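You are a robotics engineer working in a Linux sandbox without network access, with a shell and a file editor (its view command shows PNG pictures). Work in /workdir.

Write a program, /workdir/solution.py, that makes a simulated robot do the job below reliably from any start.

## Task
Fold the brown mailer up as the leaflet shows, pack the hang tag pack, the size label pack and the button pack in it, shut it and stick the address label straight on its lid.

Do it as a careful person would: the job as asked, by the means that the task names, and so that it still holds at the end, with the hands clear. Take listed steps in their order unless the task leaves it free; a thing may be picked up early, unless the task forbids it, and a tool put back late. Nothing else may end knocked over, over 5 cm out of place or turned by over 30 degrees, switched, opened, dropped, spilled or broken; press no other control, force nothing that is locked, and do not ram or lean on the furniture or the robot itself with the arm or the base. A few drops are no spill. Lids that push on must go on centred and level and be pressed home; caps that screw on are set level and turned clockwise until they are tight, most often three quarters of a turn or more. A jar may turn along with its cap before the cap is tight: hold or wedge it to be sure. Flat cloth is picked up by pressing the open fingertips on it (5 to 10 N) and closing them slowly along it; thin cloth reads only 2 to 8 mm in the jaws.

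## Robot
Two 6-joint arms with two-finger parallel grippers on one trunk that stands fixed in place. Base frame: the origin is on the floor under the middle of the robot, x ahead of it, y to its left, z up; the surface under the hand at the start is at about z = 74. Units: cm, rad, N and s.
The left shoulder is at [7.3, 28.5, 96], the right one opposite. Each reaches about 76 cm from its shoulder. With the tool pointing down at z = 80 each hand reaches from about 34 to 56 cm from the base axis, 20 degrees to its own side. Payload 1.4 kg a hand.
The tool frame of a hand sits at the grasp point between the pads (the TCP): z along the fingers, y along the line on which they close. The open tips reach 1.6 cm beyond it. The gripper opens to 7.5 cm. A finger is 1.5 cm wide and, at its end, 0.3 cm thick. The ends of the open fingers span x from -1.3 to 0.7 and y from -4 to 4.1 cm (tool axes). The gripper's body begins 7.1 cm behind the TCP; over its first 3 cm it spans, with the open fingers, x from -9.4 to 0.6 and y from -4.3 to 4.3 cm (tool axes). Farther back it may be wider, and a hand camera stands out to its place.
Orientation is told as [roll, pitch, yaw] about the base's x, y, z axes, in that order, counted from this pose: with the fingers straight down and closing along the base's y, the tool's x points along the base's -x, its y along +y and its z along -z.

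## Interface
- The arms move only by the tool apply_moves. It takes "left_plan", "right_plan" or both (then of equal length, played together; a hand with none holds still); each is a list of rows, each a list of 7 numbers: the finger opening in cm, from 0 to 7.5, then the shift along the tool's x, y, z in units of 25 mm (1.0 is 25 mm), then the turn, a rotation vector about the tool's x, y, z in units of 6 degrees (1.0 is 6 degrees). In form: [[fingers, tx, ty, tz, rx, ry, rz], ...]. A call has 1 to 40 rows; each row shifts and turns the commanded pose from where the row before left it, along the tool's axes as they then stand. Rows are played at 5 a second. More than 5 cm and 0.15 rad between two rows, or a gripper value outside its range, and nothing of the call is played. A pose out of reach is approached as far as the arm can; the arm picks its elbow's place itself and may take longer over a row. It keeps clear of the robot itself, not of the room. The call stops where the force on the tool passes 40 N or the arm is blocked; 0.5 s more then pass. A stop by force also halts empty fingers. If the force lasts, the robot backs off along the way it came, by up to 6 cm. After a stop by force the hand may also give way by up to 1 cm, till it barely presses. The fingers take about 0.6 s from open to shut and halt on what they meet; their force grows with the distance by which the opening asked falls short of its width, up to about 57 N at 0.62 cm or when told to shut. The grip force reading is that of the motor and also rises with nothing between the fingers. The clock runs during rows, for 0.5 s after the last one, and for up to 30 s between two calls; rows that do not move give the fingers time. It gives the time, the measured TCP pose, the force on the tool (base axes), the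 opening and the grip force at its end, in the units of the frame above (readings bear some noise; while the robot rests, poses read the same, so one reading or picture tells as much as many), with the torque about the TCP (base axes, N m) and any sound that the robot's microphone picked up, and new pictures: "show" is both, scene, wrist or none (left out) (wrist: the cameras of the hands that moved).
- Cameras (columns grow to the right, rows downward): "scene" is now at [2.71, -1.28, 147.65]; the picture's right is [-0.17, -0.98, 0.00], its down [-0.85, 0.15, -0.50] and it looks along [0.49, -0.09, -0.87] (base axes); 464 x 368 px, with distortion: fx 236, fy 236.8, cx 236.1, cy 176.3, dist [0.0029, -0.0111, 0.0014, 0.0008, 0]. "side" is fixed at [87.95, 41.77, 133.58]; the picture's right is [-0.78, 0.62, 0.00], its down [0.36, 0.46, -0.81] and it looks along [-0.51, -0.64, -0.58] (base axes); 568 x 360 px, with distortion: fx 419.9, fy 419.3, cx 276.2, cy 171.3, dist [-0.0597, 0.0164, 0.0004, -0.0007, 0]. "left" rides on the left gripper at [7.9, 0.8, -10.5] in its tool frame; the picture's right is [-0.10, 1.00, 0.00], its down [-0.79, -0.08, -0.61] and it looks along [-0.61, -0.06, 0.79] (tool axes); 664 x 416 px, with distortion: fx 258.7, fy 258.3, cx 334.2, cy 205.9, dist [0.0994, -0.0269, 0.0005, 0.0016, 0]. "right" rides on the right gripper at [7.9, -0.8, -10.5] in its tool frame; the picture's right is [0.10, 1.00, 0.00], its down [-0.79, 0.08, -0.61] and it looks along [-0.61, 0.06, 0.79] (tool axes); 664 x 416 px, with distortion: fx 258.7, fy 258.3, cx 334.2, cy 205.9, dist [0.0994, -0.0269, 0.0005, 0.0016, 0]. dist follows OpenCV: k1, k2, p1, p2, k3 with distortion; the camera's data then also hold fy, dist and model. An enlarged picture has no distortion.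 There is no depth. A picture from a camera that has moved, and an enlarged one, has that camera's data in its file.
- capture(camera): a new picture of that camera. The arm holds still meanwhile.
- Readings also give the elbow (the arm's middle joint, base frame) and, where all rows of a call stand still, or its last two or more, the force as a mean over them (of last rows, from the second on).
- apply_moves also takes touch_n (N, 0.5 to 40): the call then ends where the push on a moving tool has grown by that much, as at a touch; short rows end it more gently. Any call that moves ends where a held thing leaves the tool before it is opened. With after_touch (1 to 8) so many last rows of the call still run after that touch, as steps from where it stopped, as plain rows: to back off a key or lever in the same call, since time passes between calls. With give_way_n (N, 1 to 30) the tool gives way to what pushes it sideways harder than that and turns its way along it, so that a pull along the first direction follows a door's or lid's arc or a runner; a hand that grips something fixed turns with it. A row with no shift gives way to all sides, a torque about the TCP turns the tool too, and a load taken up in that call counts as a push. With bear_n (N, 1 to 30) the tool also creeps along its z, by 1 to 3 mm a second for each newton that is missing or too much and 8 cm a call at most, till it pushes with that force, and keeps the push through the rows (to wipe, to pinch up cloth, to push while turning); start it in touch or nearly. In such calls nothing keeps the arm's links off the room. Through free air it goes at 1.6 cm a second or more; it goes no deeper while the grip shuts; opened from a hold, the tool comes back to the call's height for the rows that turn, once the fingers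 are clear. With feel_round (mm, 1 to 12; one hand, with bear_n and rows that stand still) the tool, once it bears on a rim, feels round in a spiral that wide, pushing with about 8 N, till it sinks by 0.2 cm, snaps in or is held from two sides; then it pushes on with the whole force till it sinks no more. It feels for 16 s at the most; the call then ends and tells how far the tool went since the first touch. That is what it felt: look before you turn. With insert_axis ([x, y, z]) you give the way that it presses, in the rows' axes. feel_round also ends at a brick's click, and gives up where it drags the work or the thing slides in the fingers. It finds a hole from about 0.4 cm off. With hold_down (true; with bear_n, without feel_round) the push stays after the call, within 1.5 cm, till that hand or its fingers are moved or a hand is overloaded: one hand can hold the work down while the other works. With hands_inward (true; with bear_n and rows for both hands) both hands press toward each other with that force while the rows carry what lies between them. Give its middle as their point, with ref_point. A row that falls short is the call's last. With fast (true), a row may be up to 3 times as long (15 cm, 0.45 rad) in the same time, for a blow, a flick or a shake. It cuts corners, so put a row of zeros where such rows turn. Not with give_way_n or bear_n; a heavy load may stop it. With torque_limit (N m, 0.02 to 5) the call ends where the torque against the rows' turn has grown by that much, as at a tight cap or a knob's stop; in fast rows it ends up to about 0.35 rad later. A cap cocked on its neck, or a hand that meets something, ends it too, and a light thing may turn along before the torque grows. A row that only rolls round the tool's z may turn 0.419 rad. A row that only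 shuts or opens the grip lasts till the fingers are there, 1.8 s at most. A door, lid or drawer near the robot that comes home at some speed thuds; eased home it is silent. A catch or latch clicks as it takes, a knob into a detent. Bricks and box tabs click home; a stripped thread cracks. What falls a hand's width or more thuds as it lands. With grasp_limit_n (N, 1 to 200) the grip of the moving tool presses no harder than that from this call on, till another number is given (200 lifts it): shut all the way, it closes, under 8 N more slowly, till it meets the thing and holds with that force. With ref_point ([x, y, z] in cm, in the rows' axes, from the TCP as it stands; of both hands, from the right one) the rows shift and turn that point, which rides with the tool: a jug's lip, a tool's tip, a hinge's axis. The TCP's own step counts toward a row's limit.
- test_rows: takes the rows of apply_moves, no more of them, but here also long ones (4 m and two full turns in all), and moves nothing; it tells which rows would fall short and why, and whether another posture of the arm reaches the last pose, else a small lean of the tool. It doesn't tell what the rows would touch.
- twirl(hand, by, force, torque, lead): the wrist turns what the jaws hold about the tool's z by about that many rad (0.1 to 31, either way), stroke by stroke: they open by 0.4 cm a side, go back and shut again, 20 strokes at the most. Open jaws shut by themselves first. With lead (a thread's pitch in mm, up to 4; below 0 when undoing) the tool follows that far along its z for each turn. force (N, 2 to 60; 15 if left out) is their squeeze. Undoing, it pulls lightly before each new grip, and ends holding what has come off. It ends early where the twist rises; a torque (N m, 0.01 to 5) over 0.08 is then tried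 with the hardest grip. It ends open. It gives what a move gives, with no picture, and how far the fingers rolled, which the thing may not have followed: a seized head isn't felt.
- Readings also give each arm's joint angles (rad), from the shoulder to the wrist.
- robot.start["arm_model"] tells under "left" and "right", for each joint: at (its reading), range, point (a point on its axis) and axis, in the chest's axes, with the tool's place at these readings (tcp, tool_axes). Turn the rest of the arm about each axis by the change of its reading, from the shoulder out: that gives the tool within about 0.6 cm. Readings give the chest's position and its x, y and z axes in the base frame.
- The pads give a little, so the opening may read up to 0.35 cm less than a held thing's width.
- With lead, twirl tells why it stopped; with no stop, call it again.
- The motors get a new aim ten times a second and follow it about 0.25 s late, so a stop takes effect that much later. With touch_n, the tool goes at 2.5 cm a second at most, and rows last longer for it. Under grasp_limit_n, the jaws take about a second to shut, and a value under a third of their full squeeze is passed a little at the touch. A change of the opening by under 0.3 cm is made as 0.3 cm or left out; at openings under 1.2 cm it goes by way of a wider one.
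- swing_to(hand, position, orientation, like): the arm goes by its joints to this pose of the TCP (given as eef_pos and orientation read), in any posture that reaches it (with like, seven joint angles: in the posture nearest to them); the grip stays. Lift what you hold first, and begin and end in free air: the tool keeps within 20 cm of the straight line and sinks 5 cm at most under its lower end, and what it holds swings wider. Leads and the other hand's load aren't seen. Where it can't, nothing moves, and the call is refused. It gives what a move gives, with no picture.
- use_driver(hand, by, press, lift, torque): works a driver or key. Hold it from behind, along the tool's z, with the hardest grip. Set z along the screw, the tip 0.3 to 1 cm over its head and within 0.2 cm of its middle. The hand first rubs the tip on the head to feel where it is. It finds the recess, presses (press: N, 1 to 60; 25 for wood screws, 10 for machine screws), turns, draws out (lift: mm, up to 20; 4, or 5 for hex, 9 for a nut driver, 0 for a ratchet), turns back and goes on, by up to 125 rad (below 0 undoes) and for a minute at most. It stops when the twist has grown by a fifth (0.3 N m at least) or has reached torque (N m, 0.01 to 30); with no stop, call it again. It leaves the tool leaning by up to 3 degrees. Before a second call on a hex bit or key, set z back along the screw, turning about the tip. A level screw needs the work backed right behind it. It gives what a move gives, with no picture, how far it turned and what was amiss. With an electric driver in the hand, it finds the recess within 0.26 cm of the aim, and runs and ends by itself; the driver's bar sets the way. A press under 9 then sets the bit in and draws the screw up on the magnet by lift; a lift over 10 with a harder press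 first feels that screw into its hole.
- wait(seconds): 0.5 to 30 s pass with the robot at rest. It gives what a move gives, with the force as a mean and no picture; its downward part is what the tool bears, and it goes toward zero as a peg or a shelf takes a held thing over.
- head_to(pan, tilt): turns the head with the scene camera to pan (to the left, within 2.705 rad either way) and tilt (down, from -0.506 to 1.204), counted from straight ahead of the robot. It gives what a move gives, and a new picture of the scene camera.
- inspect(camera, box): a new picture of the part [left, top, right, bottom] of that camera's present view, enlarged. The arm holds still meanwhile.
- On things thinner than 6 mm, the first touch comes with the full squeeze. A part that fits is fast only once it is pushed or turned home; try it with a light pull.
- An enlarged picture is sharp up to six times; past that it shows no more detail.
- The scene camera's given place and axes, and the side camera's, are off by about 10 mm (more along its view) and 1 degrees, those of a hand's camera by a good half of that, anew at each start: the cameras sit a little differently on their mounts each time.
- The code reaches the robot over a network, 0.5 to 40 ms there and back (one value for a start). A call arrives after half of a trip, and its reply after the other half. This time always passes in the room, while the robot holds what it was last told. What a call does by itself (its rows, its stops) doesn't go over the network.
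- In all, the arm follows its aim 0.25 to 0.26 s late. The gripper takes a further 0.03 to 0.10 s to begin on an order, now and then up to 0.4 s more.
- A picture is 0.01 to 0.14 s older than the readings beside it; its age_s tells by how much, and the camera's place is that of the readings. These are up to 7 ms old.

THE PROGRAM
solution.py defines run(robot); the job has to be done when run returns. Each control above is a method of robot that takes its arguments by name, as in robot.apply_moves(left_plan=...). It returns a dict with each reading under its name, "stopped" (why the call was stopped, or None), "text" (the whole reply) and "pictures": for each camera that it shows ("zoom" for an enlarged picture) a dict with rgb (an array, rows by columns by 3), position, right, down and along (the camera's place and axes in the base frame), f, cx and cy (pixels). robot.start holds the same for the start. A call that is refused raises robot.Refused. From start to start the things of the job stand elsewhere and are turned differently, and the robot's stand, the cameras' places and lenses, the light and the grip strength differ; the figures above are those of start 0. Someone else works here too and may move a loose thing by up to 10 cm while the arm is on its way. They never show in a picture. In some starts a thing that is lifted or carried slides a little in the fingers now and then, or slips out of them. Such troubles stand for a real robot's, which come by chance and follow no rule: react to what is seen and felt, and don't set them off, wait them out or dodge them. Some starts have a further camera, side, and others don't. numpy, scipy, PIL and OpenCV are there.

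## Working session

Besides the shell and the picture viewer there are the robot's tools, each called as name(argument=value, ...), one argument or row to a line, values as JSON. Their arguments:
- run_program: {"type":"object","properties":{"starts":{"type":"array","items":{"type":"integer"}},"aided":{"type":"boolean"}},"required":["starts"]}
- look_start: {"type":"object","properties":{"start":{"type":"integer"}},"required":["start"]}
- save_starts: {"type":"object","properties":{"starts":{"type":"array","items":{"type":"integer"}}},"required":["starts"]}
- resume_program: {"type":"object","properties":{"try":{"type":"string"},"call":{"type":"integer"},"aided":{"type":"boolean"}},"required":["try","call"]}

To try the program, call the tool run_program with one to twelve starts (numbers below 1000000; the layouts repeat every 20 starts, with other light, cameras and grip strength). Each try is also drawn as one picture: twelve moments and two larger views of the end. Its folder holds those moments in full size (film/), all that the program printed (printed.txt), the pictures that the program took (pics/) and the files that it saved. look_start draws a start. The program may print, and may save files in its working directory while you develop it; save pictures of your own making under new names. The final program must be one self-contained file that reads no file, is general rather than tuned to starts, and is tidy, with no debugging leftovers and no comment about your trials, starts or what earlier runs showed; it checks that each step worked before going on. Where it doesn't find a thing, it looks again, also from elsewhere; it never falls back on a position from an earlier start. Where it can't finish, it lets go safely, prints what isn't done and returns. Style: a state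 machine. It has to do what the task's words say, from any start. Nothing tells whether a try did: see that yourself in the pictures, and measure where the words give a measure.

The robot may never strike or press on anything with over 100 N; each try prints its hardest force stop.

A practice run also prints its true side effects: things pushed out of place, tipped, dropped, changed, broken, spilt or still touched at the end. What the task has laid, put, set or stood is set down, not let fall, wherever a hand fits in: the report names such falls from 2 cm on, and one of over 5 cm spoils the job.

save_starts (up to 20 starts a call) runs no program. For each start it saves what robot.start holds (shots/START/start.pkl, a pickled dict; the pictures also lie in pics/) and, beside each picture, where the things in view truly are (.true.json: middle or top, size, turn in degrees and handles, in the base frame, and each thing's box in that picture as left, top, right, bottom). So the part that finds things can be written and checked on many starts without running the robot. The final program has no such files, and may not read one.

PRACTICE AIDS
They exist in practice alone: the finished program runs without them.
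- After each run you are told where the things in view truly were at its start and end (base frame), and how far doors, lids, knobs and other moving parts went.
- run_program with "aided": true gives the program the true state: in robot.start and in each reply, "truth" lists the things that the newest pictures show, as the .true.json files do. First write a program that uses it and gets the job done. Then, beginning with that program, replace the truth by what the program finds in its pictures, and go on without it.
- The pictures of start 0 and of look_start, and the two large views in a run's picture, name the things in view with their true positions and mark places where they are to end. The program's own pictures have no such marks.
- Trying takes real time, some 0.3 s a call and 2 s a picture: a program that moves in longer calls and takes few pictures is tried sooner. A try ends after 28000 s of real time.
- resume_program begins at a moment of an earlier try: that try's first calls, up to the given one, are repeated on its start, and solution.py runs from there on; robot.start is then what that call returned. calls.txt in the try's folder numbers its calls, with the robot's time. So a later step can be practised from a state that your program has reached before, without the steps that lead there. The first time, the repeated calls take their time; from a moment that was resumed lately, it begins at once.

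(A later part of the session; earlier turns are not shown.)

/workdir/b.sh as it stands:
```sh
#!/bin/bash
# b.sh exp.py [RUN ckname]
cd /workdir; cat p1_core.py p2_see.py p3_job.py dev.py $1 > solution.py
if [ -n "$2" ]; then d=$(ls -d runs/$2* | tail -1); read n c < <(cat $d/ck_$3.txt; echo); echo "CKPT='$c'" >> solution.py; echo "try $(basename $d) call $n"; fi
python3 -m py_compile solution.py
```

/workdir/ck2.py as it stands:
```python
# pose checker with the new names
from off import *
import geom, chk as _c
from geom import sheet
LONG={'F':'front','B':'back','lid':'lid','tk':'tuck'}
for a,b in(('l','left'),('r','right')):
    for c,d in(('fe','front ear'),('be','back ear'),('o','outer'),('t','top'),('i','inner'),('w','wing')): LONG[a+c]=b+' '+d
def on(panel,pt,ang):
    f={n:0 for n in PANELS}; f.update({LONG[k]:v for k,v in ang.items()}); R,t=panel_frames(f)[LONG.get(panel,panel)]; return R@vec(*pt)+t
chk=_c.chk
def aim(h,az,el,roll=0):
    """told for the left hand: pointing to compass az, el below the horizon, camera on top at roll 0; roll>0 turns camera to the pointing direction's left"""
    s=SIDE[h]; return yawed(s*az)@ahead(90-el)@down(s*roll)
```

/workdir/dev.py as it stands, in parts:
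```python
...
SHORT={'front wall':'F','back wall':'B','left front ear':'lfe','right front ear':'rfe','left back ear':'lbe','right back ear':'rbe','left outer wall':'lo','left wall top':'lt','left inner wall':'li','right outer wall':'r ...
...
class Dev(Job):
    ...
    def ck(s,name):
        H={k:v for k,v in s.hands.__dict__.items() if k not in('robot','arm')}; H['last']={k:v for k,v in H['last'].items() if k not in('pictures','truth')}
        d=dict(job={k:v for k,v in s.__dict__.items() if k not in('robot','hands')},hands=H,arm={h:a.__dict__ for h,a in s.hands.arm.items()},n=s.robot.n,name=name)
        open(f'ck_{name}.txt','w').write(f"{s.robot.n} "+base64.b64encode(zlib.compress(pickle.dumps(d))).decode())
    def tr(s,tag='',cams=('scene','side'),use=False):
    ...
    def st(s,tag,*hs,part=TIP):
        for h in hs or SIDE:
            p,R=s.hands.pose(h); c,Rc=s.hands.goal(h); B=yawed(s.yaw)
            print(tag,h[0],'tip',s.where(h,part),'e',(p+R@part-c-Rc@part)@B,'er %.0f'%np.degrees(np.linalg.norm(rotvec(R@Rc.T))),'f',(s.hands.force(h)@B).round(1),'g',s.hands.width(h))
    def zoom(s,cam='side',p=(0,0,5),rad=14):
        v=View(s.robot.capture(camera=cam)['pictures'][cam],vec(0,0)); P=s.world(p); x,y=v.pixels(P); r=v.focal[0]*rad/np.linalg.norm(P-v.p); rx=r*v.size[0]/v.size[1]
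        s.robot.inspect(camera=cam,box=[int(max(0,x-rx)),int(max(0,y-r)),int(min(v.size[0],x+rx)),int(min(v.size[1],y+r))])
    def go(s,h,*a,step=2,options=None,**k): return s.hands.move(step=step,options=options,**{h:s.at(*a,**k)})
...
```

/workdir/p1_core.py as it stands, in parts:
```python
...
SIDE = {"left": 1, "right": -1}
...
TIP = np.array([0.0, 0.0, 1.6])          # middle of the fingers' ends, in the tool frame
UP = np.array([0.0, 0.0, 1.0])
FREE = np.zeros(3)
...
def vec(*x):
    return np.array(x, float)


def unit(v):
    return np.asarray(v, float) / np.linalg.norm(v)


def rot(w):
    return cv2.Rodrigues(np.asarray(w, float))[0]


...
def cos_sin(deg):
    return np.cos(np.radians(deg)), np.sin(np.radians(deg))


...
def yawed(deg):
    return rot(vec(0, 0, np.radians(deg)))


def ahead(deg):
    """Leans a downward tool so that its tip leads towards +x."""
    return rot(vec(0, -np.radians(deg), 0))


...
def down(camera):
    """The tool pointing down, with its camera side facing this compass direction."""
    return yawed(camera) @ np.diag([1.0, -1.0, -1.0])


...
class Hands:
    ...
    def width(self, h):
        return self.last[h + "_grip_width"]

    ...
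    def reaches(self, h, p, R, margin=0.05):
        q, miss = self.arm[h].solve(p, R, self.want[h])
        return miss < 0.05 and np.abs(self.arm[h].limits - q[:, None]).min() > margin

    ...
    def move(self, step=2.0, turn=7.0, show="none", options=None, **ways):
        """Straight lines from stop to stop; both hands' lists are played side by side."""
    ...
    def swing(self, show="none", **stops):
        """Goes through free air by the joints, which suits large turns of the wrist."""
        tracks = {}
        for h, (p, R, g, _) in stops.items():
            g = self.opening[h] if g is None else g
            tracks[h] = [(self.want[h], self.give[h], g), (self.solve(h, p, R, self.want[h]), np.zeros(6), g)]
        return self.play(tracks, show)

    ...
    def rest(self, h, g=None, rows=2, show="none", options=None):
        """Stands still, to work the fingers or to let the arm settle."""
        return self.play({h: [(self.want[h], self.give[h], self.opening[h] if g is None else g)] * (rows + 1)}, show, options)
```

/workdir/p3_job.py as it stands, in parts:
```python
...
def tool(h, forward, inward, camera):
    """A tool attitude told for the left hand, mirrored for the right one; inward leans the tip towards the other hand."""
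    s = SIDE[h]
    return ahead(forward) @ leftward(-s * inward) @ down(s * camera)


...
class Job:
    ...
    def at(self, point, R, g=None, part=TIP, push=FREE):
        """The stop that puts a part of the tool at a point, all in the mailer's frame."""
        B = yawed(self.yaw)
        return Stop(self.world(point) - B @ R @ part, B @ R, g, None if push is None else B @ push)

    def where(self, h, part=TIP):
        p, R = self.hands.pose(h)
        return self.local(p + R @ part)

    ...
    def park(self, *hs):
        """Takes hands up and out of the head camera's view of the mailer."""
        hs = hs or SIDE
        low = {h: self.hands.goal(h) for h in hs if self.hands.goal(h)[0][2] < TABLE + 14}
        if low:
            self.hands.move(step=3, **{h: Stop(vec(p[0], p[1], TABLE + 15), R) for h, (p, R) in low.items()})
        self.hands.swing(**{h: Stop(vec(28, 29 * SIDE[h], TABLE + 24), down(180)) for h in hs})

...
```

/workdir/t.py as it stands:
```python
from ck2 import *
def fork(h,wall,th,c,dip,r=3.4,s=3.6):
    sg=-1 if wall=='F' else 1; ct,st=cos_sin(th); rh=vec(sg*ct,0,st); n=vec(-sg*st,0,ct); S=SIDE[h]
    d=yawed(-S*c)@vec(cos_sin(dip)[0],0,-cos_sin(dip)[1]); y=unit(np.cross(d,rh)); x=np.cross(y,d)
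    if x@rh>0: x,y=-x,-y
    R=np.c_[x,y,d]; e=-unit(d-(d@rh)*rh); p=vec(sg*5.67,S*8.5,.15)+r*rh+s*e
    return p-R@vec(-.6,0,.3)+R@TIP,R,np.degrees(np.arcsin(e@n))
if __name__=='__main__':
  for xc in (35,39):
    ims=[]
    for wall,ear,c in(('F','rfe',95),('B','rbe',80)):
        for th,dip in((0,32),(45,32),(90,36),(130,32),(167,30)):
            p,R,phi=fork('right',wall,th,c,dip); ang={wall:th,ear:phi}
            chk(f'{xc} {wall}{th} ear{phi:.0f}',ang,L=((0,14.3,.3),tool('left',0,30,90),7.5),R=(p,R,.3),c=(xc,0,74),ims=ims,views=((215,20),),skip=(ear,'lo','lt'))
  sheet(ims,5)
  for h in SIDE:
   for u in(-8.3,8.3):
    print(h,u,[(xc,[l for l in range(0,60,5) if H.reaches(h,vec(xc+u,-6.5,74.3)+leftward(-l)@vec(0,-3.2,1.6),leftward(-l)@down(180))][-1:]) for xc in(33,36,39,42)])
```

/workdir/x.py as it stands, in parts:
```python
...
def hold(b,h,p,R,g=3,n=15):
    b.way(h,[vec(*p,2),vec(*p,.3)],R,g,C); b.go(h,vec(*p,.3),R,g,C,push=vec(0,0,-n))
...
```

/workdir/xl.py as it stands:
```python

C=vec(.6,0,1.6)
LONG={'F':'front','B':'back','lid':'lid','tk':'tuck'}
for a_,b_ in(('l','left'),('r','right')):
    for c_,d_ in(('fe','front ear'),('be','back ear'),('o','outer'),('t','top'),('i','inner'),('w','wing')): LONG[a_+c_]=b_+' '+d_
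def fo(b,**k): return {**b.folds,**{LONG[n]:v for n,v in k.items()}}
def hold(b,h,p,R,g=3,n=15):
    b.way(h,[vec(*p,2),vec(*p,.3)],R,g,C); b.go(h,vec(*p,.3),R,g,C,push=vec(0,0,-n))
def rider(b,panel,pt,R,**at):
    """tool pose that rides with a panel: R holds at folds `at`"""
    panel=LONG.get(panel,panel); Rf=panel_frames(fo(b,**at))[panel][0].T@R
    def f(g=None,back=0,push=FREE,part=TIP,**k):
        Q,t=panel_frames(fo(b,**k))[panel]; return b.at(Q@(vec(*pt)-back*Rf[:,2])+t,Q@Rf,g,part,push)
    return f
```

View /workdir/v/g.png

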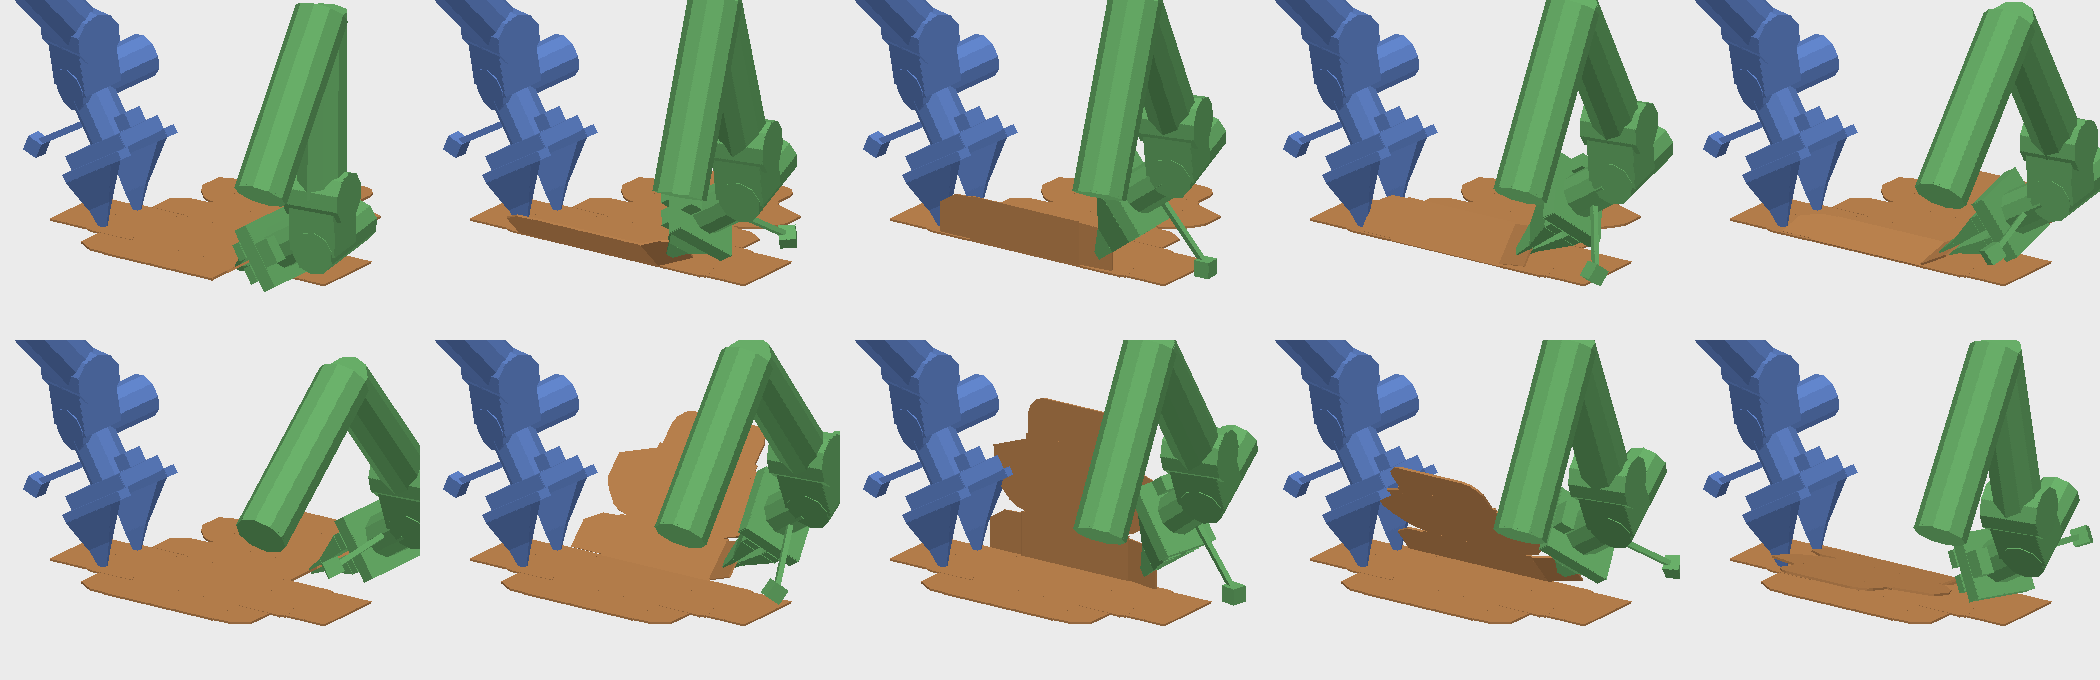

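```bash
cd /workdir && sed -n '/^def run/,$p' runs/029_start9/solution.py | grep -v CKPT; cat runs/029_start9/printed.txt | tail -12; sed -n '/^C=vec/,$p' runs/035_start9/solution.py | grep -v CKPT | tail -22; tail -12 runs/035_start9/printed.txt
```

```text
def run(robot):
    b=Dev(robot); H=b.hands
    h='right'; v=-4.0; lim,press,t0,turn=13,4.2,1.0,7
    g=7.5; A=vec(0,-g/2,1.6); R=tool(h,t0,0,90); D=[]
    def rec(h):
        D.append((h,H.aim[h],H.joints(h),H.reading(h),H.last[h+'_contact_force'],H.last[h+'_wrist_torque']))
    H.swing(right=b.at((-4.6,v,4),R,g,A))
    b.way(h,[(-4.6,v,1),(-4.6,v,.3-press)],R,g,A,step=.6); rec(h)
    H.rest(h,0,1,options=dict(grasp_limit_n=lim)); A=vec(0,-H.width(h)/2,1.6)
    p=b.where(h,A); p[2]=.3-press
    H.move(turn=turn,right=[b.at(p,tool(h,x,0,90),0,A) for x in np.arange(t0-turn,-28,-turn)]); rec(h)
    H.rest(h,7.5,1); b.go(h,(-4.6,v,4),R,g,A); b.tr('',['scene'],True); b.ck('pry')
    for f,i,c in((0,0,120),(20,20,120),(0,-15,220),(25,0,180)):
        R=tool(h,f,i,c); H.swing(right=b.at((0,-3,4),R,3)); b.go(h,(0,-3,-2),R,3,step=.7); rec(h)
        for d in((1,0),(0,1),(-1,0),(0,-1)): b.go(h,(d[0],-3+d[1],-3),R,3); H.rest(h); rec(h)
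        b.go(h,(0,-3,4),R,3); H.rest(h); rec(h)
    pickle.dump((D,robot.start.get('arm_model')),open('k.pkl','wb'))
>>  ([38.8, 0.7, 74.2], 6.0, 0) F=9
C=vec(.6,0,1.6)
def hold(b,h,p,R,g=3,n=15):
    b.way(h,[vec(*p,2),vec(*p,.3)],R,g,C); b.go(h,vec(*p,.3),R,g,C,push=vec(0,0,-n))
def stroke(b,h,panel,fold,pt,angles,Rs,force,g=0,part=TIP,rest=None,**k):
    rest=b.folds[fold] if rest is None else rest; way=[]
    for a in angles:
        p,n=b.on(panel,vec(*pt),{fold:a}); way.append(b.at(p,Rs(a) if callable(Rs) else Rs,g,part,n*force*np.clip((a-rest)/20,0,1)))
    return b.hands.move(**k,**{h:way})

def run(robot):
    b=Dev(robot); H=b.hands; h='right'; v=-4.0
    for k in range(3):
        F=b.folds['front'] or 9; g=7.5; A=vec(0,-g/2,1.6); R=tool(h,0,0,90); u=-5.67-6.18*cos_sin(F)[0]-.45+7.5
        b.way(h,[(u,v,7),(u,v,.3)],R,g,A); b.go(h,(u,v,.3),R,g,A,push=vec(0,0,-22)); b.st('pressed',h,part=A)
        H.rest(h,0,1,options=dict(grasp_limit_n=10)); A=vec(0,-H.width(h)/2,1.6); b.st('shut',h,part=A); b.tr('',['side'])
        H.rest(h,0,3); A=vec(0,-H.width(h)/2,1.6); b.st('shut',h,part=A); b.tr('',['side'])
        p=b.where(h,A); p[2]=.3
        H.move(right=[b.at(p,tool(h,x,0,90),0,A,vec(0,0,-22)) for x in (-7,-14,-20,-26)]); b.st('turned',h,part=vec(0,-H.width(h)/2,1.6)); b.tr('',['side']); b.zoom(p=(-7,v,3),rad=8)
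        H.rest(h,7.5,1,options=dict(grasp_limit_n=200)); b.go(h,(u,v,7),R,g,vec(0,-g/2,1.6)); b.tr('rel',['scene'],True); b.ck(f's{k}')
   STOP 75 stopped in row 8 (right hand): the force on the tool passed its limit at 40 N (the readings are from after the stop); the commanded pose is now the measured one
turned r tip [-5.6  -4.29  0.89] e [-0.  0.  0.] er 0 f [0. 0. 0.] g 6.21
>>  ([39.1, 0.8, 74.2], 6.0, 0) F=14
>> rel ([39.1, 0.8, 74.2], 6.0, 0) F=14
pressed r tip [-4.32 -3.51  0.24] e [ 0.31  0.49 -0.06] er 1 f [ -0.7  -0.1 -20.9] g 7.46
shut r tip [-4.32 -3.49  0.25] e [ 0.38  0.51 -0.05] er 2 f [ -0.8  -0.  -20.8] g 7.33
>>  ([39.2, 0.8, 74.1], 6.0, 0) F=14
shut r tip [-4.32 -3.49  0.25] e [ 0.38  0.51 -0.05] er 2 f [ -0.8  -0.  -20.8] g 7.33
>>  ([39.2, 0.8, 74.1], 6.0, 0) F=14
turned r tip [-4.67 -3.36  0.34] e [ 0.05  0.12 -0.15] er 1 f [ -0.    0.6 -21.8] g 6.46
>>  ([39.3, 0.8, 74.1], 6.0, 0) F=46
>> rel ([39.5, 0.8, 74.2], 6.0, 0) F=18
```

```bash
cd /workdir && cat >> xl.py <<'E'
def pry(b,h,hinge,out,L,R,top=38,press=20,limit=8,x=.6,dbg=False):
    H=b.hands; hinge=vec(*hinge,.3); out=vec(*out,0); s=-np.sign(R[:,1]@out); d=7.5-L-.55; A=lambda g:vec(x,s*g/2,1.6); ax=np.cross(out,UP); dn=vec(0,0,-press)
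    p=hinge-d*out; R0=rot(ax*np.radians(-1))@R
    H.swing(**{h:b.at(p+(0,0,4),R0,7.5,A(7.5))}); b.way(h,[p+(0,0,1),p],R0,7.5,A(7.5)); b.go(h,p,R0,7.5,A(7.5),dn); b.st('pressed',h,part=A(7.5))
    H.rest(h,0,1,options=dict(grasp_limit_n=limit)); g=H.width(h); b.st('shut',h,part=A(g)); p=b.where(h,A(g)); p[2]=.3; d=g-L
    way=[]
    for a in np.linspace(0,top,7)[1:]:
        c,sn=cos_sin(a); way.append(b.at(p,rot(ax*np.radians(a))@R,0,A(d*c+np.sqrt(L*L-(d*sn)**2)),dn))
    H.move(**{h:way}); b.st('turned',h,part=A(H.width(h)))
    if dbg: b.tr('',['side'])
    H.rest(h,7.5,1,options=dict(grasp_limit_n=200)); b.go(h,p+(0,0,5),rot(ax*np.radians(top))@R,7.5,A(7.5))
def fork(b,h,wall,th,c,dip,g=None,r=3.6,s=3.7,back=0,push=FREE):
    sg=-1 if wall=='F' else 1; ct,st=cos_sin(th); rh=vec(sg*ct,0,st); S=SIDE[h]
    d=yawed(-S*c-b.yaw)@vec(cos_sin(dip)[0],0,-cos_sin(dip)[1]); y=unit(np.cross(d,rh)); x=np.cross(y,d)
    if x@rh>0: x,y=-x,-y
    e=-unit(d-(d@rh)*rh); p=vec(sg*5.67,S*8.5,.15)+r*rh+s*e
    return b.at(p-back*d,np.c_[x,y,d],g,vec(-.6,0,.3),push)
E
cat > x1.py <<'E'
def run(robot):
    b=Dev(robot); H=b.hands; h='right'
    pry(b,h,(8.3,-8.5),(0,-1),5.15,ahead(25)@down(180),36,dbg=True); b.tr('pried',use=True); b.ck('bear')
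    RL=tool('left',0,30,90)
    H.swing(left=b.at((0,18.5,5),RL,7.5,C),right=fork(b,h,'B',0,88,32,2,back=6))
    hold(b,'left',(0,18.5),RL,7.5,18)
    H.move(right=[fork(b,h,'B',0,88,32,2,back=x) for x in (3,0)]); b.zoom(p=(8,-11,2),rad=8)
    H.rest(h,0.12,1); b.st('grip',h); b.ck('bgrip')
    T=[0,45,90,130,167]
    for A in ([15,30,45],[60,75,90],[105,120,135],[150,160,167]):
        H.move(right=[fork(b,h,'B',a,np.interp(a,T,[88,85,85,72,60]),np.interp(a,T,[32,33,36,34,32])) for a in A]); b.st(str(A[-1]),h); b.tr('',['side'])
    H.move(right=[fork(b,h,'B',a,np.interp(a,T,[88,85,85,72,60]),np.interp(a,T,[32,33,36,34,32])) for a in (150,135,120,105,90)])
    H.rest(h,2,1); H.move(right=fork(b,h,'B',90,85,36,2,back=8)); b.tr('rel',use=True); b.ck('B')
E
cat xl.py x1.py > x.py; ./b.sh x.py 022 cal
```

```text
try 022_start9 call 48
```

resume_program(
  try="022_start9",
  call=48,
  aided=true,
)

```text
start 9: the program crashed; ended at 103 s after 23 calls; force stops 0; side effects: parcel left inner is still touched; picture: runs/041_start9/film.png
truly, at the start (base frame, cm): brown mailer middle [39.2, 0.7, 74.1], turned -84.0 degrees; hang tag pack middle [48.7, -31.8, 74.8], turned 155.0 degrees; brown mailer inside top [39.6, 0.7, 74.3], turned -84.0 degrees; size label pack middle [55.3, -17.5, 74.8], turned -117.0 degrees; button pack middle [30.2, -20.9, 74.8], turned -93.0 degrees; address label middle [50.1, 25.4, 81.5], turned -56.0 degrees; brown mailer left front ear middle [29.4, 10.7, 74.1], turned to -0.0 degrees (shut 90.0, open 0.0); brown mailer left outer wall middle [37.9, 12.6, 74.1], turned to -0.0 degrees (shut 90.0, open 0.0); brown mailer left wall top middle [37.5, 16.1, 74.1], turned to 0.0 degrees (shut 90.0, open 0.0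); brown mailer right inner wall middle [41.2, -18.1, 74.1], turned to 0.0 degrees (shut 90.0, open 0.0); brown mailer front wall middle [30.4, -0.2, 74.1], turned to 0.0 degrees (shut 90.0, open 0.0); brown mailer left inner wall middle [37.1, 19.5, 74.1], turned to 0.0 degrees (shut 90.0, open 0.0); brown mailer right front ear middle [31.7, -11.2, 74.1], turned to -0.0 degrees (shut 90.0, open 0.0); brown mailer right wall top middle [40.8, -14.7, 74.1], turned to 0.0 degrees (shut 90.0, open 0.0); brown mailer right outer wall middle [40.4, -11.2, 74.1], turned to -0.0 degrees (shut 90.0, open 0.0); brown mailer left back ear middle [46.6, 12.5, 74.1], turned to 0.0 degrees (shut 90.0, open 0.0)
truly, at the end (base frame, cm): brown mailer middle [38.9, 0.4, 74.2], turned -85.0 degrees; hang tag pack middle [48.7, -31.8, 74.8], turned 155.0 degrees; brown mailer inside top [39.3, 0.5, 74.3], turned -85.0 degrees; size label pack middle [55.3, -17.5, 74.8], turned -117.0 degrees; button pack middle [30.2, -20.9, 74.8], turned -93.0 degrees; address label middle [50.1, 25.4, 81.5], turned -56.0 degrees; brown mailer left inner wall middle [37.1, 19.3, 74.1], turned to 0.2 degrees (shut 90.0, open 0.0); brown mailer left wall top middle [37.4, 15.9, 74.1], turned to -0.1 degrees (shut 90.0, open 0.0); brown mailer right outer wall middle [40.0, -11.5, 74.2], turned to 0.0 degrees (shut 90.0, open 0.0); brown mailer right wall top middle [40.3, -15.0, 74.2], turned to -0.0 degrees (shut 90.0, open 0.0); brown mailer right back ear middle [48.5, -9.7, 74.5], turned to 8.0 degrees (shut 90.0, open 0.0); brown mailer left outer wall middle [37.8, 12.4, 74.2], turned to -0.1 degrees (shut 90.0, open 0.0); brown mailer right inner wall middle [40.6, -18.4, 74.2], turned to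 -0.0 degrees (shut 90.0, open 0.0); brown mailer left front ear middle [29.2, 10.6, 74.2], turned to 0.0 degrees (shut 90.0, open 0.0); brown mailer left back ear middle [46.5, 12.2, 74.2], turned to 0.4 degrees (shut 90.0, open 0.0); brown mailer right front ear middle [31.3, -11.3, 74.2], turned to 0.0 degrees (shut 90.0, open 0.0)
truly, parts that move: brown mailer left front ear turns from 90 (shut) to 0 (open) degrees: -0 at the start, -0 to -0 on the way, 0 at the end; brown mailer left outer wall turns from 90 (shut) to 0 (open) degrees: -0 at the start, -0.1 to -0 on the way, -0.1 at the end; brown mailer left wall top turns from 90 (shut) to 0 (open) degrees: 0 at the start, -0.1 to 0 on the way, -0.1 at the end; brown mailer right inner wall turns from 90 (shut) to 0 (open) degrees: 0 at the start, 0 to 0 on the way, -0 at the end; brown mailer front wall turns from 90 (shut) to 0 (open) degrees: 0 at the start, 0 to 0 on the way, -0 at the end; brown mailer left inner wall turns from 90 (shut) to 0 (open) degrees: 0 at the start, 0 to 0.2 on the way, 0.2 at the end; brown mailer right front ear turns from 90 (shut) to 0 (open) degrees: -0 at the start, -0 to -0 on the way, 0 at the end; brown mailer right wall top turns from 90 (shut) to 0 (open) degrees: 0 at the start, 0 to 0 on the way, -0 at the end
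pressed r tip [ 7.96 -6.68  0.13] e [-0.34  0.02 -0.17] er 1 f [ -0.1  -0.5 -19.5] g 7.49
shut r tip [ 7.95 -6.8   0.13] e [-0.35  0.   -0.17] er 1 f [ -0.4  -0.5 -19.3] g 7.3
turned r tip [ 7.98 -7.13  0.19] e [ 0.03  1.36 -1.34] er 4 f [ -1.7  -1.4 -16.1] g 2.56
>>  ([39.1, 0.5, 74.2], 6.0, 0) rbe=10
>> pried ([38.9, 0.5, 74.2], 5.0, 0) rbe=10
grip r tip [  9.02 -10.58   1.7 ] e [ 0.19 -0.11  0.3 ] er 1 f [ 0.   0.5 -0.8] g 0.0
45 r tip [  6.54 -10.77   2.8 ] e [-0.06 -0.03 -0.19] er 1 f [-0.2 -0.5  0.1] g 0.0
>>  ([38.9, 0.4, 74.2], 5.0, 0) rbe=8
90 r tip [  5.08 -11.39   2.31] e [-0.03  0.05 -0.19] er 1 f [-0.1 -0.7  0.5] g 0.0
>>  ([38.9, 0.4, 74.2], 5.0, 0) rbe=8
135 r tip [  4.54 -11.57   2.45] e [ 0.1  -0.03  0.27] er 0 f [ 1.2  1.2 -1.5] g 0.0
>>  ([38.9, 0.4, 74.2], 5.0, 0) rbe=8
Traceback (most recent call last):
  File "solution.py", line 725, in run
    H.move(right=[fork(b,h,'B',a,np.interp(a,T,[88,85,85,72,60]),np.interp(a,T,[32,33,36,34,32])) for a in A]); b.st(str(A[-1]),h); b.tr('',['side'])
    ~~~~~~^^^^^^^^^^^^^^^^^^^^^^^^^^^^^^^^^^^^^^^^^^^^^^^^^^^^^^^^^^^^^^^^^^^^^^^^^^^^^^^^^^^^^^^^^^^^^^^^^^^^
  File "solution.py", line 242, in move
    tracks[h].append((self.solve(h, p0 + k * shift, R0 @ rot(k * swing), tracks[h][-1][0]), give + k * more, g))
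                      ~~~~~~~~~~^^^^^^^^^^^^^^^^^^^^^^^^^^^^^^^^^^^^^^^^^^^^^^^^^^^^^^^^^^
  File "solution.py", line 224, in solve
    raise Trouble(f"the {h} hand does not reach {np.round(p, 1)}")
<run_path>.Trouble: the right hand does not reach [44.  -9.9 77. ]
```

```bash
cd /workdir && python3 - <<'E'
s=open('xl.py').read()
s=s.replace("""    H.move(**{h:way}); b.st('turned',h,part=A(H.width(h)))
    if dbg: b.tr('',['side'])
""","""    if dbg:
        for w in way:
            r=H.move(show='wrist',**{h:w}); T={SHORT.get(t['name'][13:]):t.get('now') for t in r['truth']}; print('   ',T.get(dbg),H.width(h),r[h+'_grasp_force'],b.where(h,A(H.width(h))),b.where(h,A(-H.width(h))))
    else: H.move(**{h:way}); b.st('turned',h,part=A(H.width(h)))
""")
open('xl.py','w').write(s)
E
cat > x1.py <<'E'
def run(robot):
    b=Dev(robot); H=b.hands; h='right'
    pry(b,h,(8.3,-8.5),(0,-1),5.15,ahead(25)@down(180),36,limit=13,dbg='rbe'); b.tr('pried',['scene'],use=True)
    pry(b,h,(-8.3,-8.5),(0,-1),5.15,down(180),36,limit=13,dbg='rfe'); b.park(h); b.tr('pried',['scene'],use=True)
    h='left'
    pry(b,h,(-8.3,8.5),(0,1),5.15,down(180),36,limit=8,dbg='lfe'); b.park(h); b.tr('pried',['scene'],use=True)
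E
cat xl.py x1.py > x.py; ./b.sh x.py 022 cal
```

```text
try 022_start9 call 48
```

resume_program(
  try="022_start9",
  call=48,
  aided=true,
)

```text
start 9: the program crashed; ended at 111 s after 25 calls; force stops 0; side effects: none; picture: runs/042_start9/film.png
truly, at the start (base frame, cm): brown mailer middle [39.2, 0.7, 74.1], turned -84.0 degrees; hang tag pack middle [48.7, -31.8, 74.8], turned 155.0 degrees; brown mailer inside top [39.6, 0.7, 74.3], turned -84.0 degrees; size label pack middle [55.3, -17.5, 74.8], turned -117.0 degrees; button pack middle [30.2, -20.9, 74.8], turned -93.0 degrees; address label middle [50.1, 25.4, 81.5], turned -56.0 degrees; brown mailer left front ear middle [29.4, 10.7, 74.1], turned to -0.0 degrees (shut 90.0, open 0.0); brown mailer left outer wall middle [37.9, 12.6, 74.1], turned to -0.0 degrees (shut 90.0, open 0.0); brown mailer left wall top middle [37.5, 16.1, 74.1], turned to 0.0 degrees (shut 90.0, open 0.0); brown mailer right inner wall middle [41.2, -18.1, 74.1], turned to 0.0 degrees (shut 90.0, open 0.0); brown mailer front wall middle [30.4, -0.2, 74.1], turned to 0.0 degrees (shut 90.0, open 0.0); brown mailer left inner wall middle [37.1, 19.5, 74.1], turned to 0.0 degrees (shut 90.0, open 0.0); brown mailer right front ear middle [31.7, -11.2, 74.1], turned to -0.0 degrees (shut 90.0, open 0.0); brown mailer right wall top middle [40.8, -14.7, 74.1], turned to 0.0 degrees (shut 90.0, open 0.0); brown mailer right outer wall middle [40.4, -11.2, 74.1], turned to -0.0 degrees (shut 90.0, open 0.0); brown mailer left back ear middle [46.6, 12.5, 74.1], turned to 0.0 degrees (shut 90.0, open 0.0)
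truly, at the end (base frame, cm): brown mailer middle [38.9, 1.8, 74.2], turned -85.0 degrees; hang tag pack middle [48.7, -31.8, 74.8], turned 155.0 degrees; brown mailer inside top [39.3, 1.8, 74.3], turned -85.0 degrees; size label pack middle [55.3, -17.5, 74.8], turned -117.0 degrees; button pack middle [30.2, -20.9, 74.8], turned -93.0 degrees; address label middle [50.1, 25.4, 81.5], turned -56.0 degrees; brown mailer right front ear middle [31.2, -9.9, 74.6], turned to 10.9 degrees (shut 90.0, open 0.0); brown mailer right outer wall middle [40.0, -10.2, 74.2], turned to 0.2 degrees (shut 90.0, open 0.0); brown mailer right wall top middle [40.3, -13.7, 74.2], turned to -0.0 degrees (shut 90.0, open 0.0); brown mailer front wall middle [30.2, 1.0, 74.2], turned to 0.0 degrees (shut 90.0, open 0.0); brown mailer right inner wall middle [40.6, -17.1, 74.2], turned to -0.0 degrees (shut 90.0, open 0.0); brown mailer right back ear middle [48.5, -8.4, 74.6], turned to 10.9 degrees (shut 90.0, open 0.0); brown mailer back wall middle [47.7, 2.5, 74.2], turned to -0.1 degrees (shut 90.0, open 0.0); brown mailer left front ear middle [29.4, 12.0, 74.2], turned to 0.0 degrees (shut 90.0, open 0.0); brown mailer left outer wall middle [37.9, 13.7, 74.2], turned to 0.0 degrees (shut 90.0, open 0.0); brown mailer right lid wing middle [57.2, -6.7, 74.2], turned to 0.8 degrees (shut 90.0, open 0.0)
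truly, parts that move: brown mailer left front ear turns from 90 (shut) to 0 (open) degrees: -0 at the start, -0 to -0 on the way, 0 at the end; brown mailer left outer wall turns from 90 (shut) to 0 (open) degrees: -0 at the start, -0 to -0 on the way, 0 at the end; brown mailer left wall top turns from 90 (shut) to 0 (open) degrees: 0 at the start, 0 to 0 on the way, -0 at the end; brown mailer right inner wall turns from 90 (shut) to 0 (open) degrees: 0 at the start, 0 to 0 on the way, -0 at the end; brown mailer front wall turns from 90 (shut) to 0 (open) degrees: 0 at the start, 0 to 0.1 on the way, 0 at the end; brown mailer left inner wall turns from 90 (shut) to 0 (open) degrees: 0 at the start, 0 to 0 on the way, 0 at the end; brown mailer right front ear turns from 90 (shut) to 0 (open) degrees: -0 at the start, -0 to 24.6 on the way, 10.9 at the end; brown mailer right wall top turns from 90 (shut) to 0 (open) degrees: 0 at the start, 0 to 0 on the way, -0 at the end
pressed r tip [ 7.93 -6.67  0.14] e [-0.37  0.02 -0.16] er 1 f [ -0.2  -0.5 -19.4] g 7.49
shut r tip [ 7.97 -6.98  0.13] e [-0.33  0.04 -0.17] er 1 f [ -0.1  -0.5 -19.5] g 6.85
    7.5 6.82 9.9 [ 7.92 -6.93  0.13] [  7.92 -13.74   0.59]
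    15.5 6.69 11.0 [ 7.91 -6.91  0.17] [  7.93 -13.51   1.28]
    24.3 6.46 9.4 [ 7.94 -7.02  0.17] [  7.94 -13.22   1.98]
    31.1 5.92 7.6 [ 7.95 -7.38  0.19] [  7.93 -12.82   2.52]
    32.1 4.86 12.4 [ 7.91 -8.15  0.25] [  7.89 -12.36   2.68]
    37.8 4.8 8.4 [ 7.87 -8.18  0.25] [  7.85 -12.07   3.06]
>> pried ([38.8, 1.4, 74.2], 6.0, 0) rbe=11 rw=1
pressed r tip [-8.33 -6.62  0.32] e [-0.03  0.08  0.02] er 1 f [  0.1  -0.4 -19.7] g 7.46
shut r tip [-8.29 -6.89  0.35] e [0.01 0.18 0.06] er 1 f [  0.1  -0.5 -19.8] g 6.75
    8.3 6.72 8.8 [-8.34 -6.85  0.35] [ -8.37 -13.55   0.84]
    16.6 6.62 12.7 [-8.35 -6.83  0.37] [ -8.36 -13.34   1.56]
    24.6 6.53 7.9 [-8.38 -6.78  0.39] [ -8.4  -13.05   2.22]
    10.9 5.25 0.1 [-8.42 -7.39  0.4 ] [ -8.45 -12.2    2.49]
    10.9 3.74 0.1 [-8.38 -7.47  0.38] [ -8.44 -10.77   2.14]
    10.9 2.21 0.1 [-8.34 -7.64  0.39] [-8.4  -9.48  1.61]
Traceback (most recent call last):
  File "solution.py", line 720, in run
    pry(b,h,(-8.3,-8.5),(0,-1),5.15,down(180),36,limit=13,dbg='rfe'); b.park(h); b.tr('pried',['scene'],use=True)
                                                                      ~~~~~~^^^
  File "solution.py", line 605, in park
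    self.hands.move(step=3, **{h: Stop(vec(p[0], p[1], TABLE + 15), R) for h, (p, R) in low.items()})
    ~~~~~~~~~~~~~~~^^^^^^^^^^^^^^^^^^^^^^^^^^^^^^^^^^^^^^^^^^^^^^^^^^^^^^^^^^^^^^^^^^^^^^^^^^^^^^^^^^
  File "solution.py", line 242, in move
    tracks[h].append((self.solve(h, p0 + k * shift, R0 @ rot(k * swing), tracks[h][-1][0]), give + k * more, g))
                      ~~~~~~~~~~^^^^^^^^^^^^^^^^^^^^^^^^^^^^^^^^^^^^^^^^^^^^^^^^^^^^^^^^^^
  File "solution.py", line 224, in solve
    raise Trouble(f"the {h} hand does not reach {np.round(p, 1)}")
<run_path>.Trouble: the right hand does not reach [33.2 -6.9 86.9]
```

```bash
cd /workdir && python3 - <<'E'
import glob,cv2,numpy as np
f=sorted(glob.glob('runs/042_start9/pics/*right.png'))[-12:]
ims=[cv2.resize(cv2.imread(x)[120:270,190:480],None,fx=1.6,fy=1.6,interpolation=cv2.INTER_CUBIC) for x in f]
cv2.imwrite('v/m.png',(255*(np.vstack([np.hstack(ims[i:i+3]) for i in range(0,12,3)])/255.)**.7).astype(np.uint8))
E
```

```text
(no output)
```

View /workdir/v/m.png

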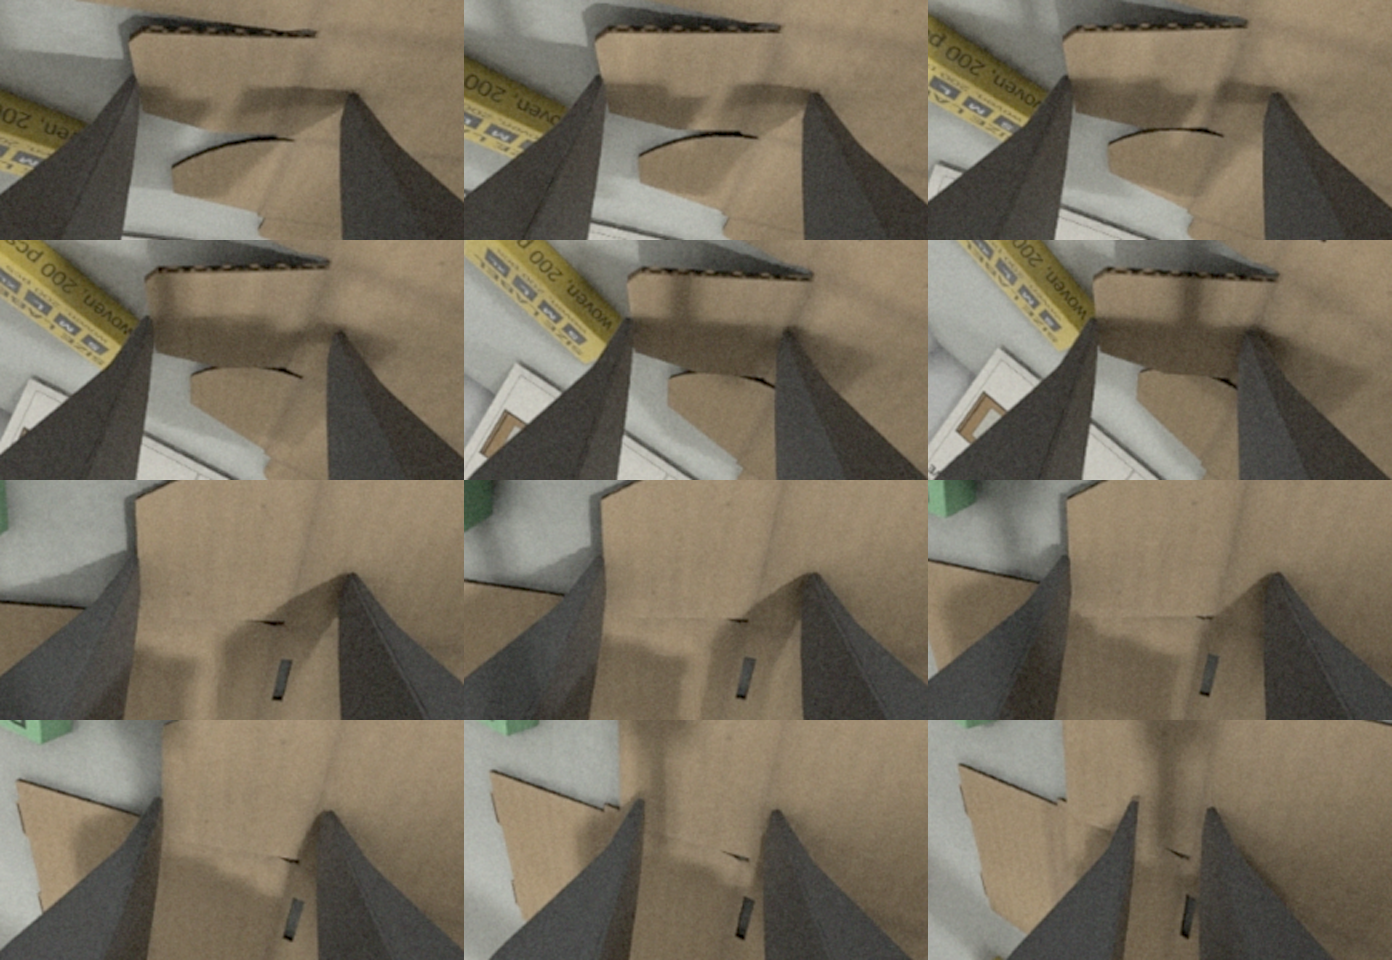

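```bash
cd /workdir
cat > t2.py <<'E'
from t import *
for c0 in((35,0),(39,0),(42,3),(36,-10)):
  for wall in 'BF':
    o=f'{c0} {wall} '
    for th in(0,45,90,130,150,167):
        ok=[c for c in range(20,130,5) if H.reaches('right',*(lambda p,R,_:(vec(*c0,74)+p-R@TIP,R))(*fork('right',wall,th,c,33)))]
        o+=f' {th}:{ok[0]}..{ok[-1]}' if ok else f' {th}:-'
    print(o)
E
python3 t2.py
```

```text
(35, 0) B  0:20..115 45:20..120 90:20..110 130:20..85 150:20..70 167:30..50
(35, 0) F  0:20..20 45:20..90 90:20..115 130:20..125 150:20..125 167:20..125
(39, 0) B  0:20..105 45:20..110 90:20..110 130:20..85 150:20..70 167:-
(39, 0) F  0:- 45:20..85 90:20..115 130:20..125 150:20..125 167:20..125
(42, 3) B  0:20..100 45:20..105 90:20..115 130:20..90 150:20..75 167:35..45
(42, 3) F  0:- 45:20..90 90:20..120 130:20..125 150:20..125 167:20..125
(36, -10) B  0:20..105 45:20..110 90:20..95 130:20..65 150:35..50 167:-
(36, -10) F  0:- 45:- 90:60..95 130:50..125 150:40..125 167:35..125
```

```bash
cd /workdir && python3 - <<'E'
s=open('xl.py').read()
i=s.index('def pry'); 
s=s[:i]+'''def pry(b,h,hinge,out,L,R,tops=(19,36),rests=(0,7),press=18,limit=7,x=.6,dbg=False):
    H=b.hands; hinge=vec(*hinge,.3); out=vec(*out,0); s=-np.sign(R[:,1]@out); A=lambda g:vec(x,s*g/2,1.6); ax=np.cross(out,UP); dn=vec(0,0,-press)
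    p=hinge-(7.5-L-.55)*out; R0=rot(ax*np.radians(-1))@R
    H.swing(**{h:b.at(p+(0,0,4),R0,7.5,A(7.5))}); b.way(h,[p+(0,0,1),p],R0,7.5,A(7.5))
    for top,rest in zip(tops,rests):
        b.go(h,p,R0,7.5,A(7.5),dn)
        H.rest(h,0,1,options=dict(grasp_limit_n=limit)); g=H.width(h); b.st('shut',h,part=A(g)); p1=b.where(h,A(g)); p1[2]=.3; d=g-L
        way=[]
        for a in np.linspace(0,top,int(top/6)+1)[1:]:
            c,sn=cos_sin(a); way.append(b.at(p1,rot(ax*np.radians(a))@R,0,A(d*c+np.sqrt(L*L-(d*sn)**2)),dn))
        H.move(**{h:way}); b.st('turned',h,part=A(H.width(h)))
        if dbg: b.tr('',[h])
        H.move(options=dict(grasp_limit_n=200),**{h:b.at(p1,rot(ax*np.radians(top*.4))@R,0,A(g),dn)}) if 0 else 0
        H.rest(h,7.5,1,options=dict(grasp_limit_n=200))
        b.go(h,p+(0,0,.6),rot(ax*np.radians(top))@R,7.5,A(7.5))
        if top!=tops[-1]: b.tr('',[h],True); b.go(h,p+(0,0,.6),R0,7.5,A(7.5))
    b.go(h,p+(0,0,6),R0,7.5,A(7.5))
def fork(b,h,wall,th,c,dip,g=None,r=3.6,s=3.7,off=(0,0,0),push=FREE,cam=1):
    sg=-1 if wall=='F' else 1; ct,st=cos_sin(th); rh=vec(sg*ct,0,st); S=SIDE[h]
    d=yawed(-S*c-b.yaw)@vec(cos_sin(dip)[0],0,-cos_sin(dip)[1]); y=unit(np.cross(d,rh)); x=np.cross(y,d)
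    if cam*x@rh>0: x,y=-x,-y
    e=-unit(d-(d@rh)*rh); p=vec(sg*5.67,S*8.5,.15)+r*rh+s*e
    return b.at(p+off,np.c_[x,y,d],g,vec(-.6,0,.3),push)
'''
open('xl.py','w').write(s)
E
cat > x1.py <<'E'
def run(robot):
    b=Dev(robot); H=b.hands; h='right'
    pry(b,h,(8.3,-8.5),(0,-1),5.15,ahead(25)@down(180),dbg=True); b.tr('pried',['right'],use=True); b.ck('bear')
    RL=tool('left',0,30,90)
    H.swing(left=b.at((0,18.5,5),RL,7.5,C),right=fork(b,h,'B',0,88,33,1.6,off=(0,-5,5)))
    hold(b,'left',(0,18.5),RL,7.5,18)
    H.move(right=[fork(b,h,'B',0,88,33,1.6,off=x) for x in ((0,-4.5,0),(0,-4,-.1),(0,0,-.1))]); b.tr('in',[h])
    H.rest(h,0.1,1); b.st('grip',h); b.ck('bgrip')
    T=[0,45,90,130,155]; f=lambda a,**k: fork(b,h,'B',a,np.interp(a,T,[88,85,85,72,60]),np.interp(a,T,[33,34,37,35,33]),**k)
    for A in ([15,30,45],[60,75,90],[105,120,135],[145,155]):
        H.move(right=[f(a) for a in A]); b.st(str(A[-1]),h); b.tr('',['side'])
    H.move(right=[f(a) for a in (145,130,115,100,85)])
    H.rest(h,2,1); H.move(right=f(85,off=(0,-7,1))); b.tr('rel',use=True); b.ck('B')
E
cat xl.py x1.py > x.py; ./b.sh x.py 022 cal
```

```text
try 022_start9 call 48
```

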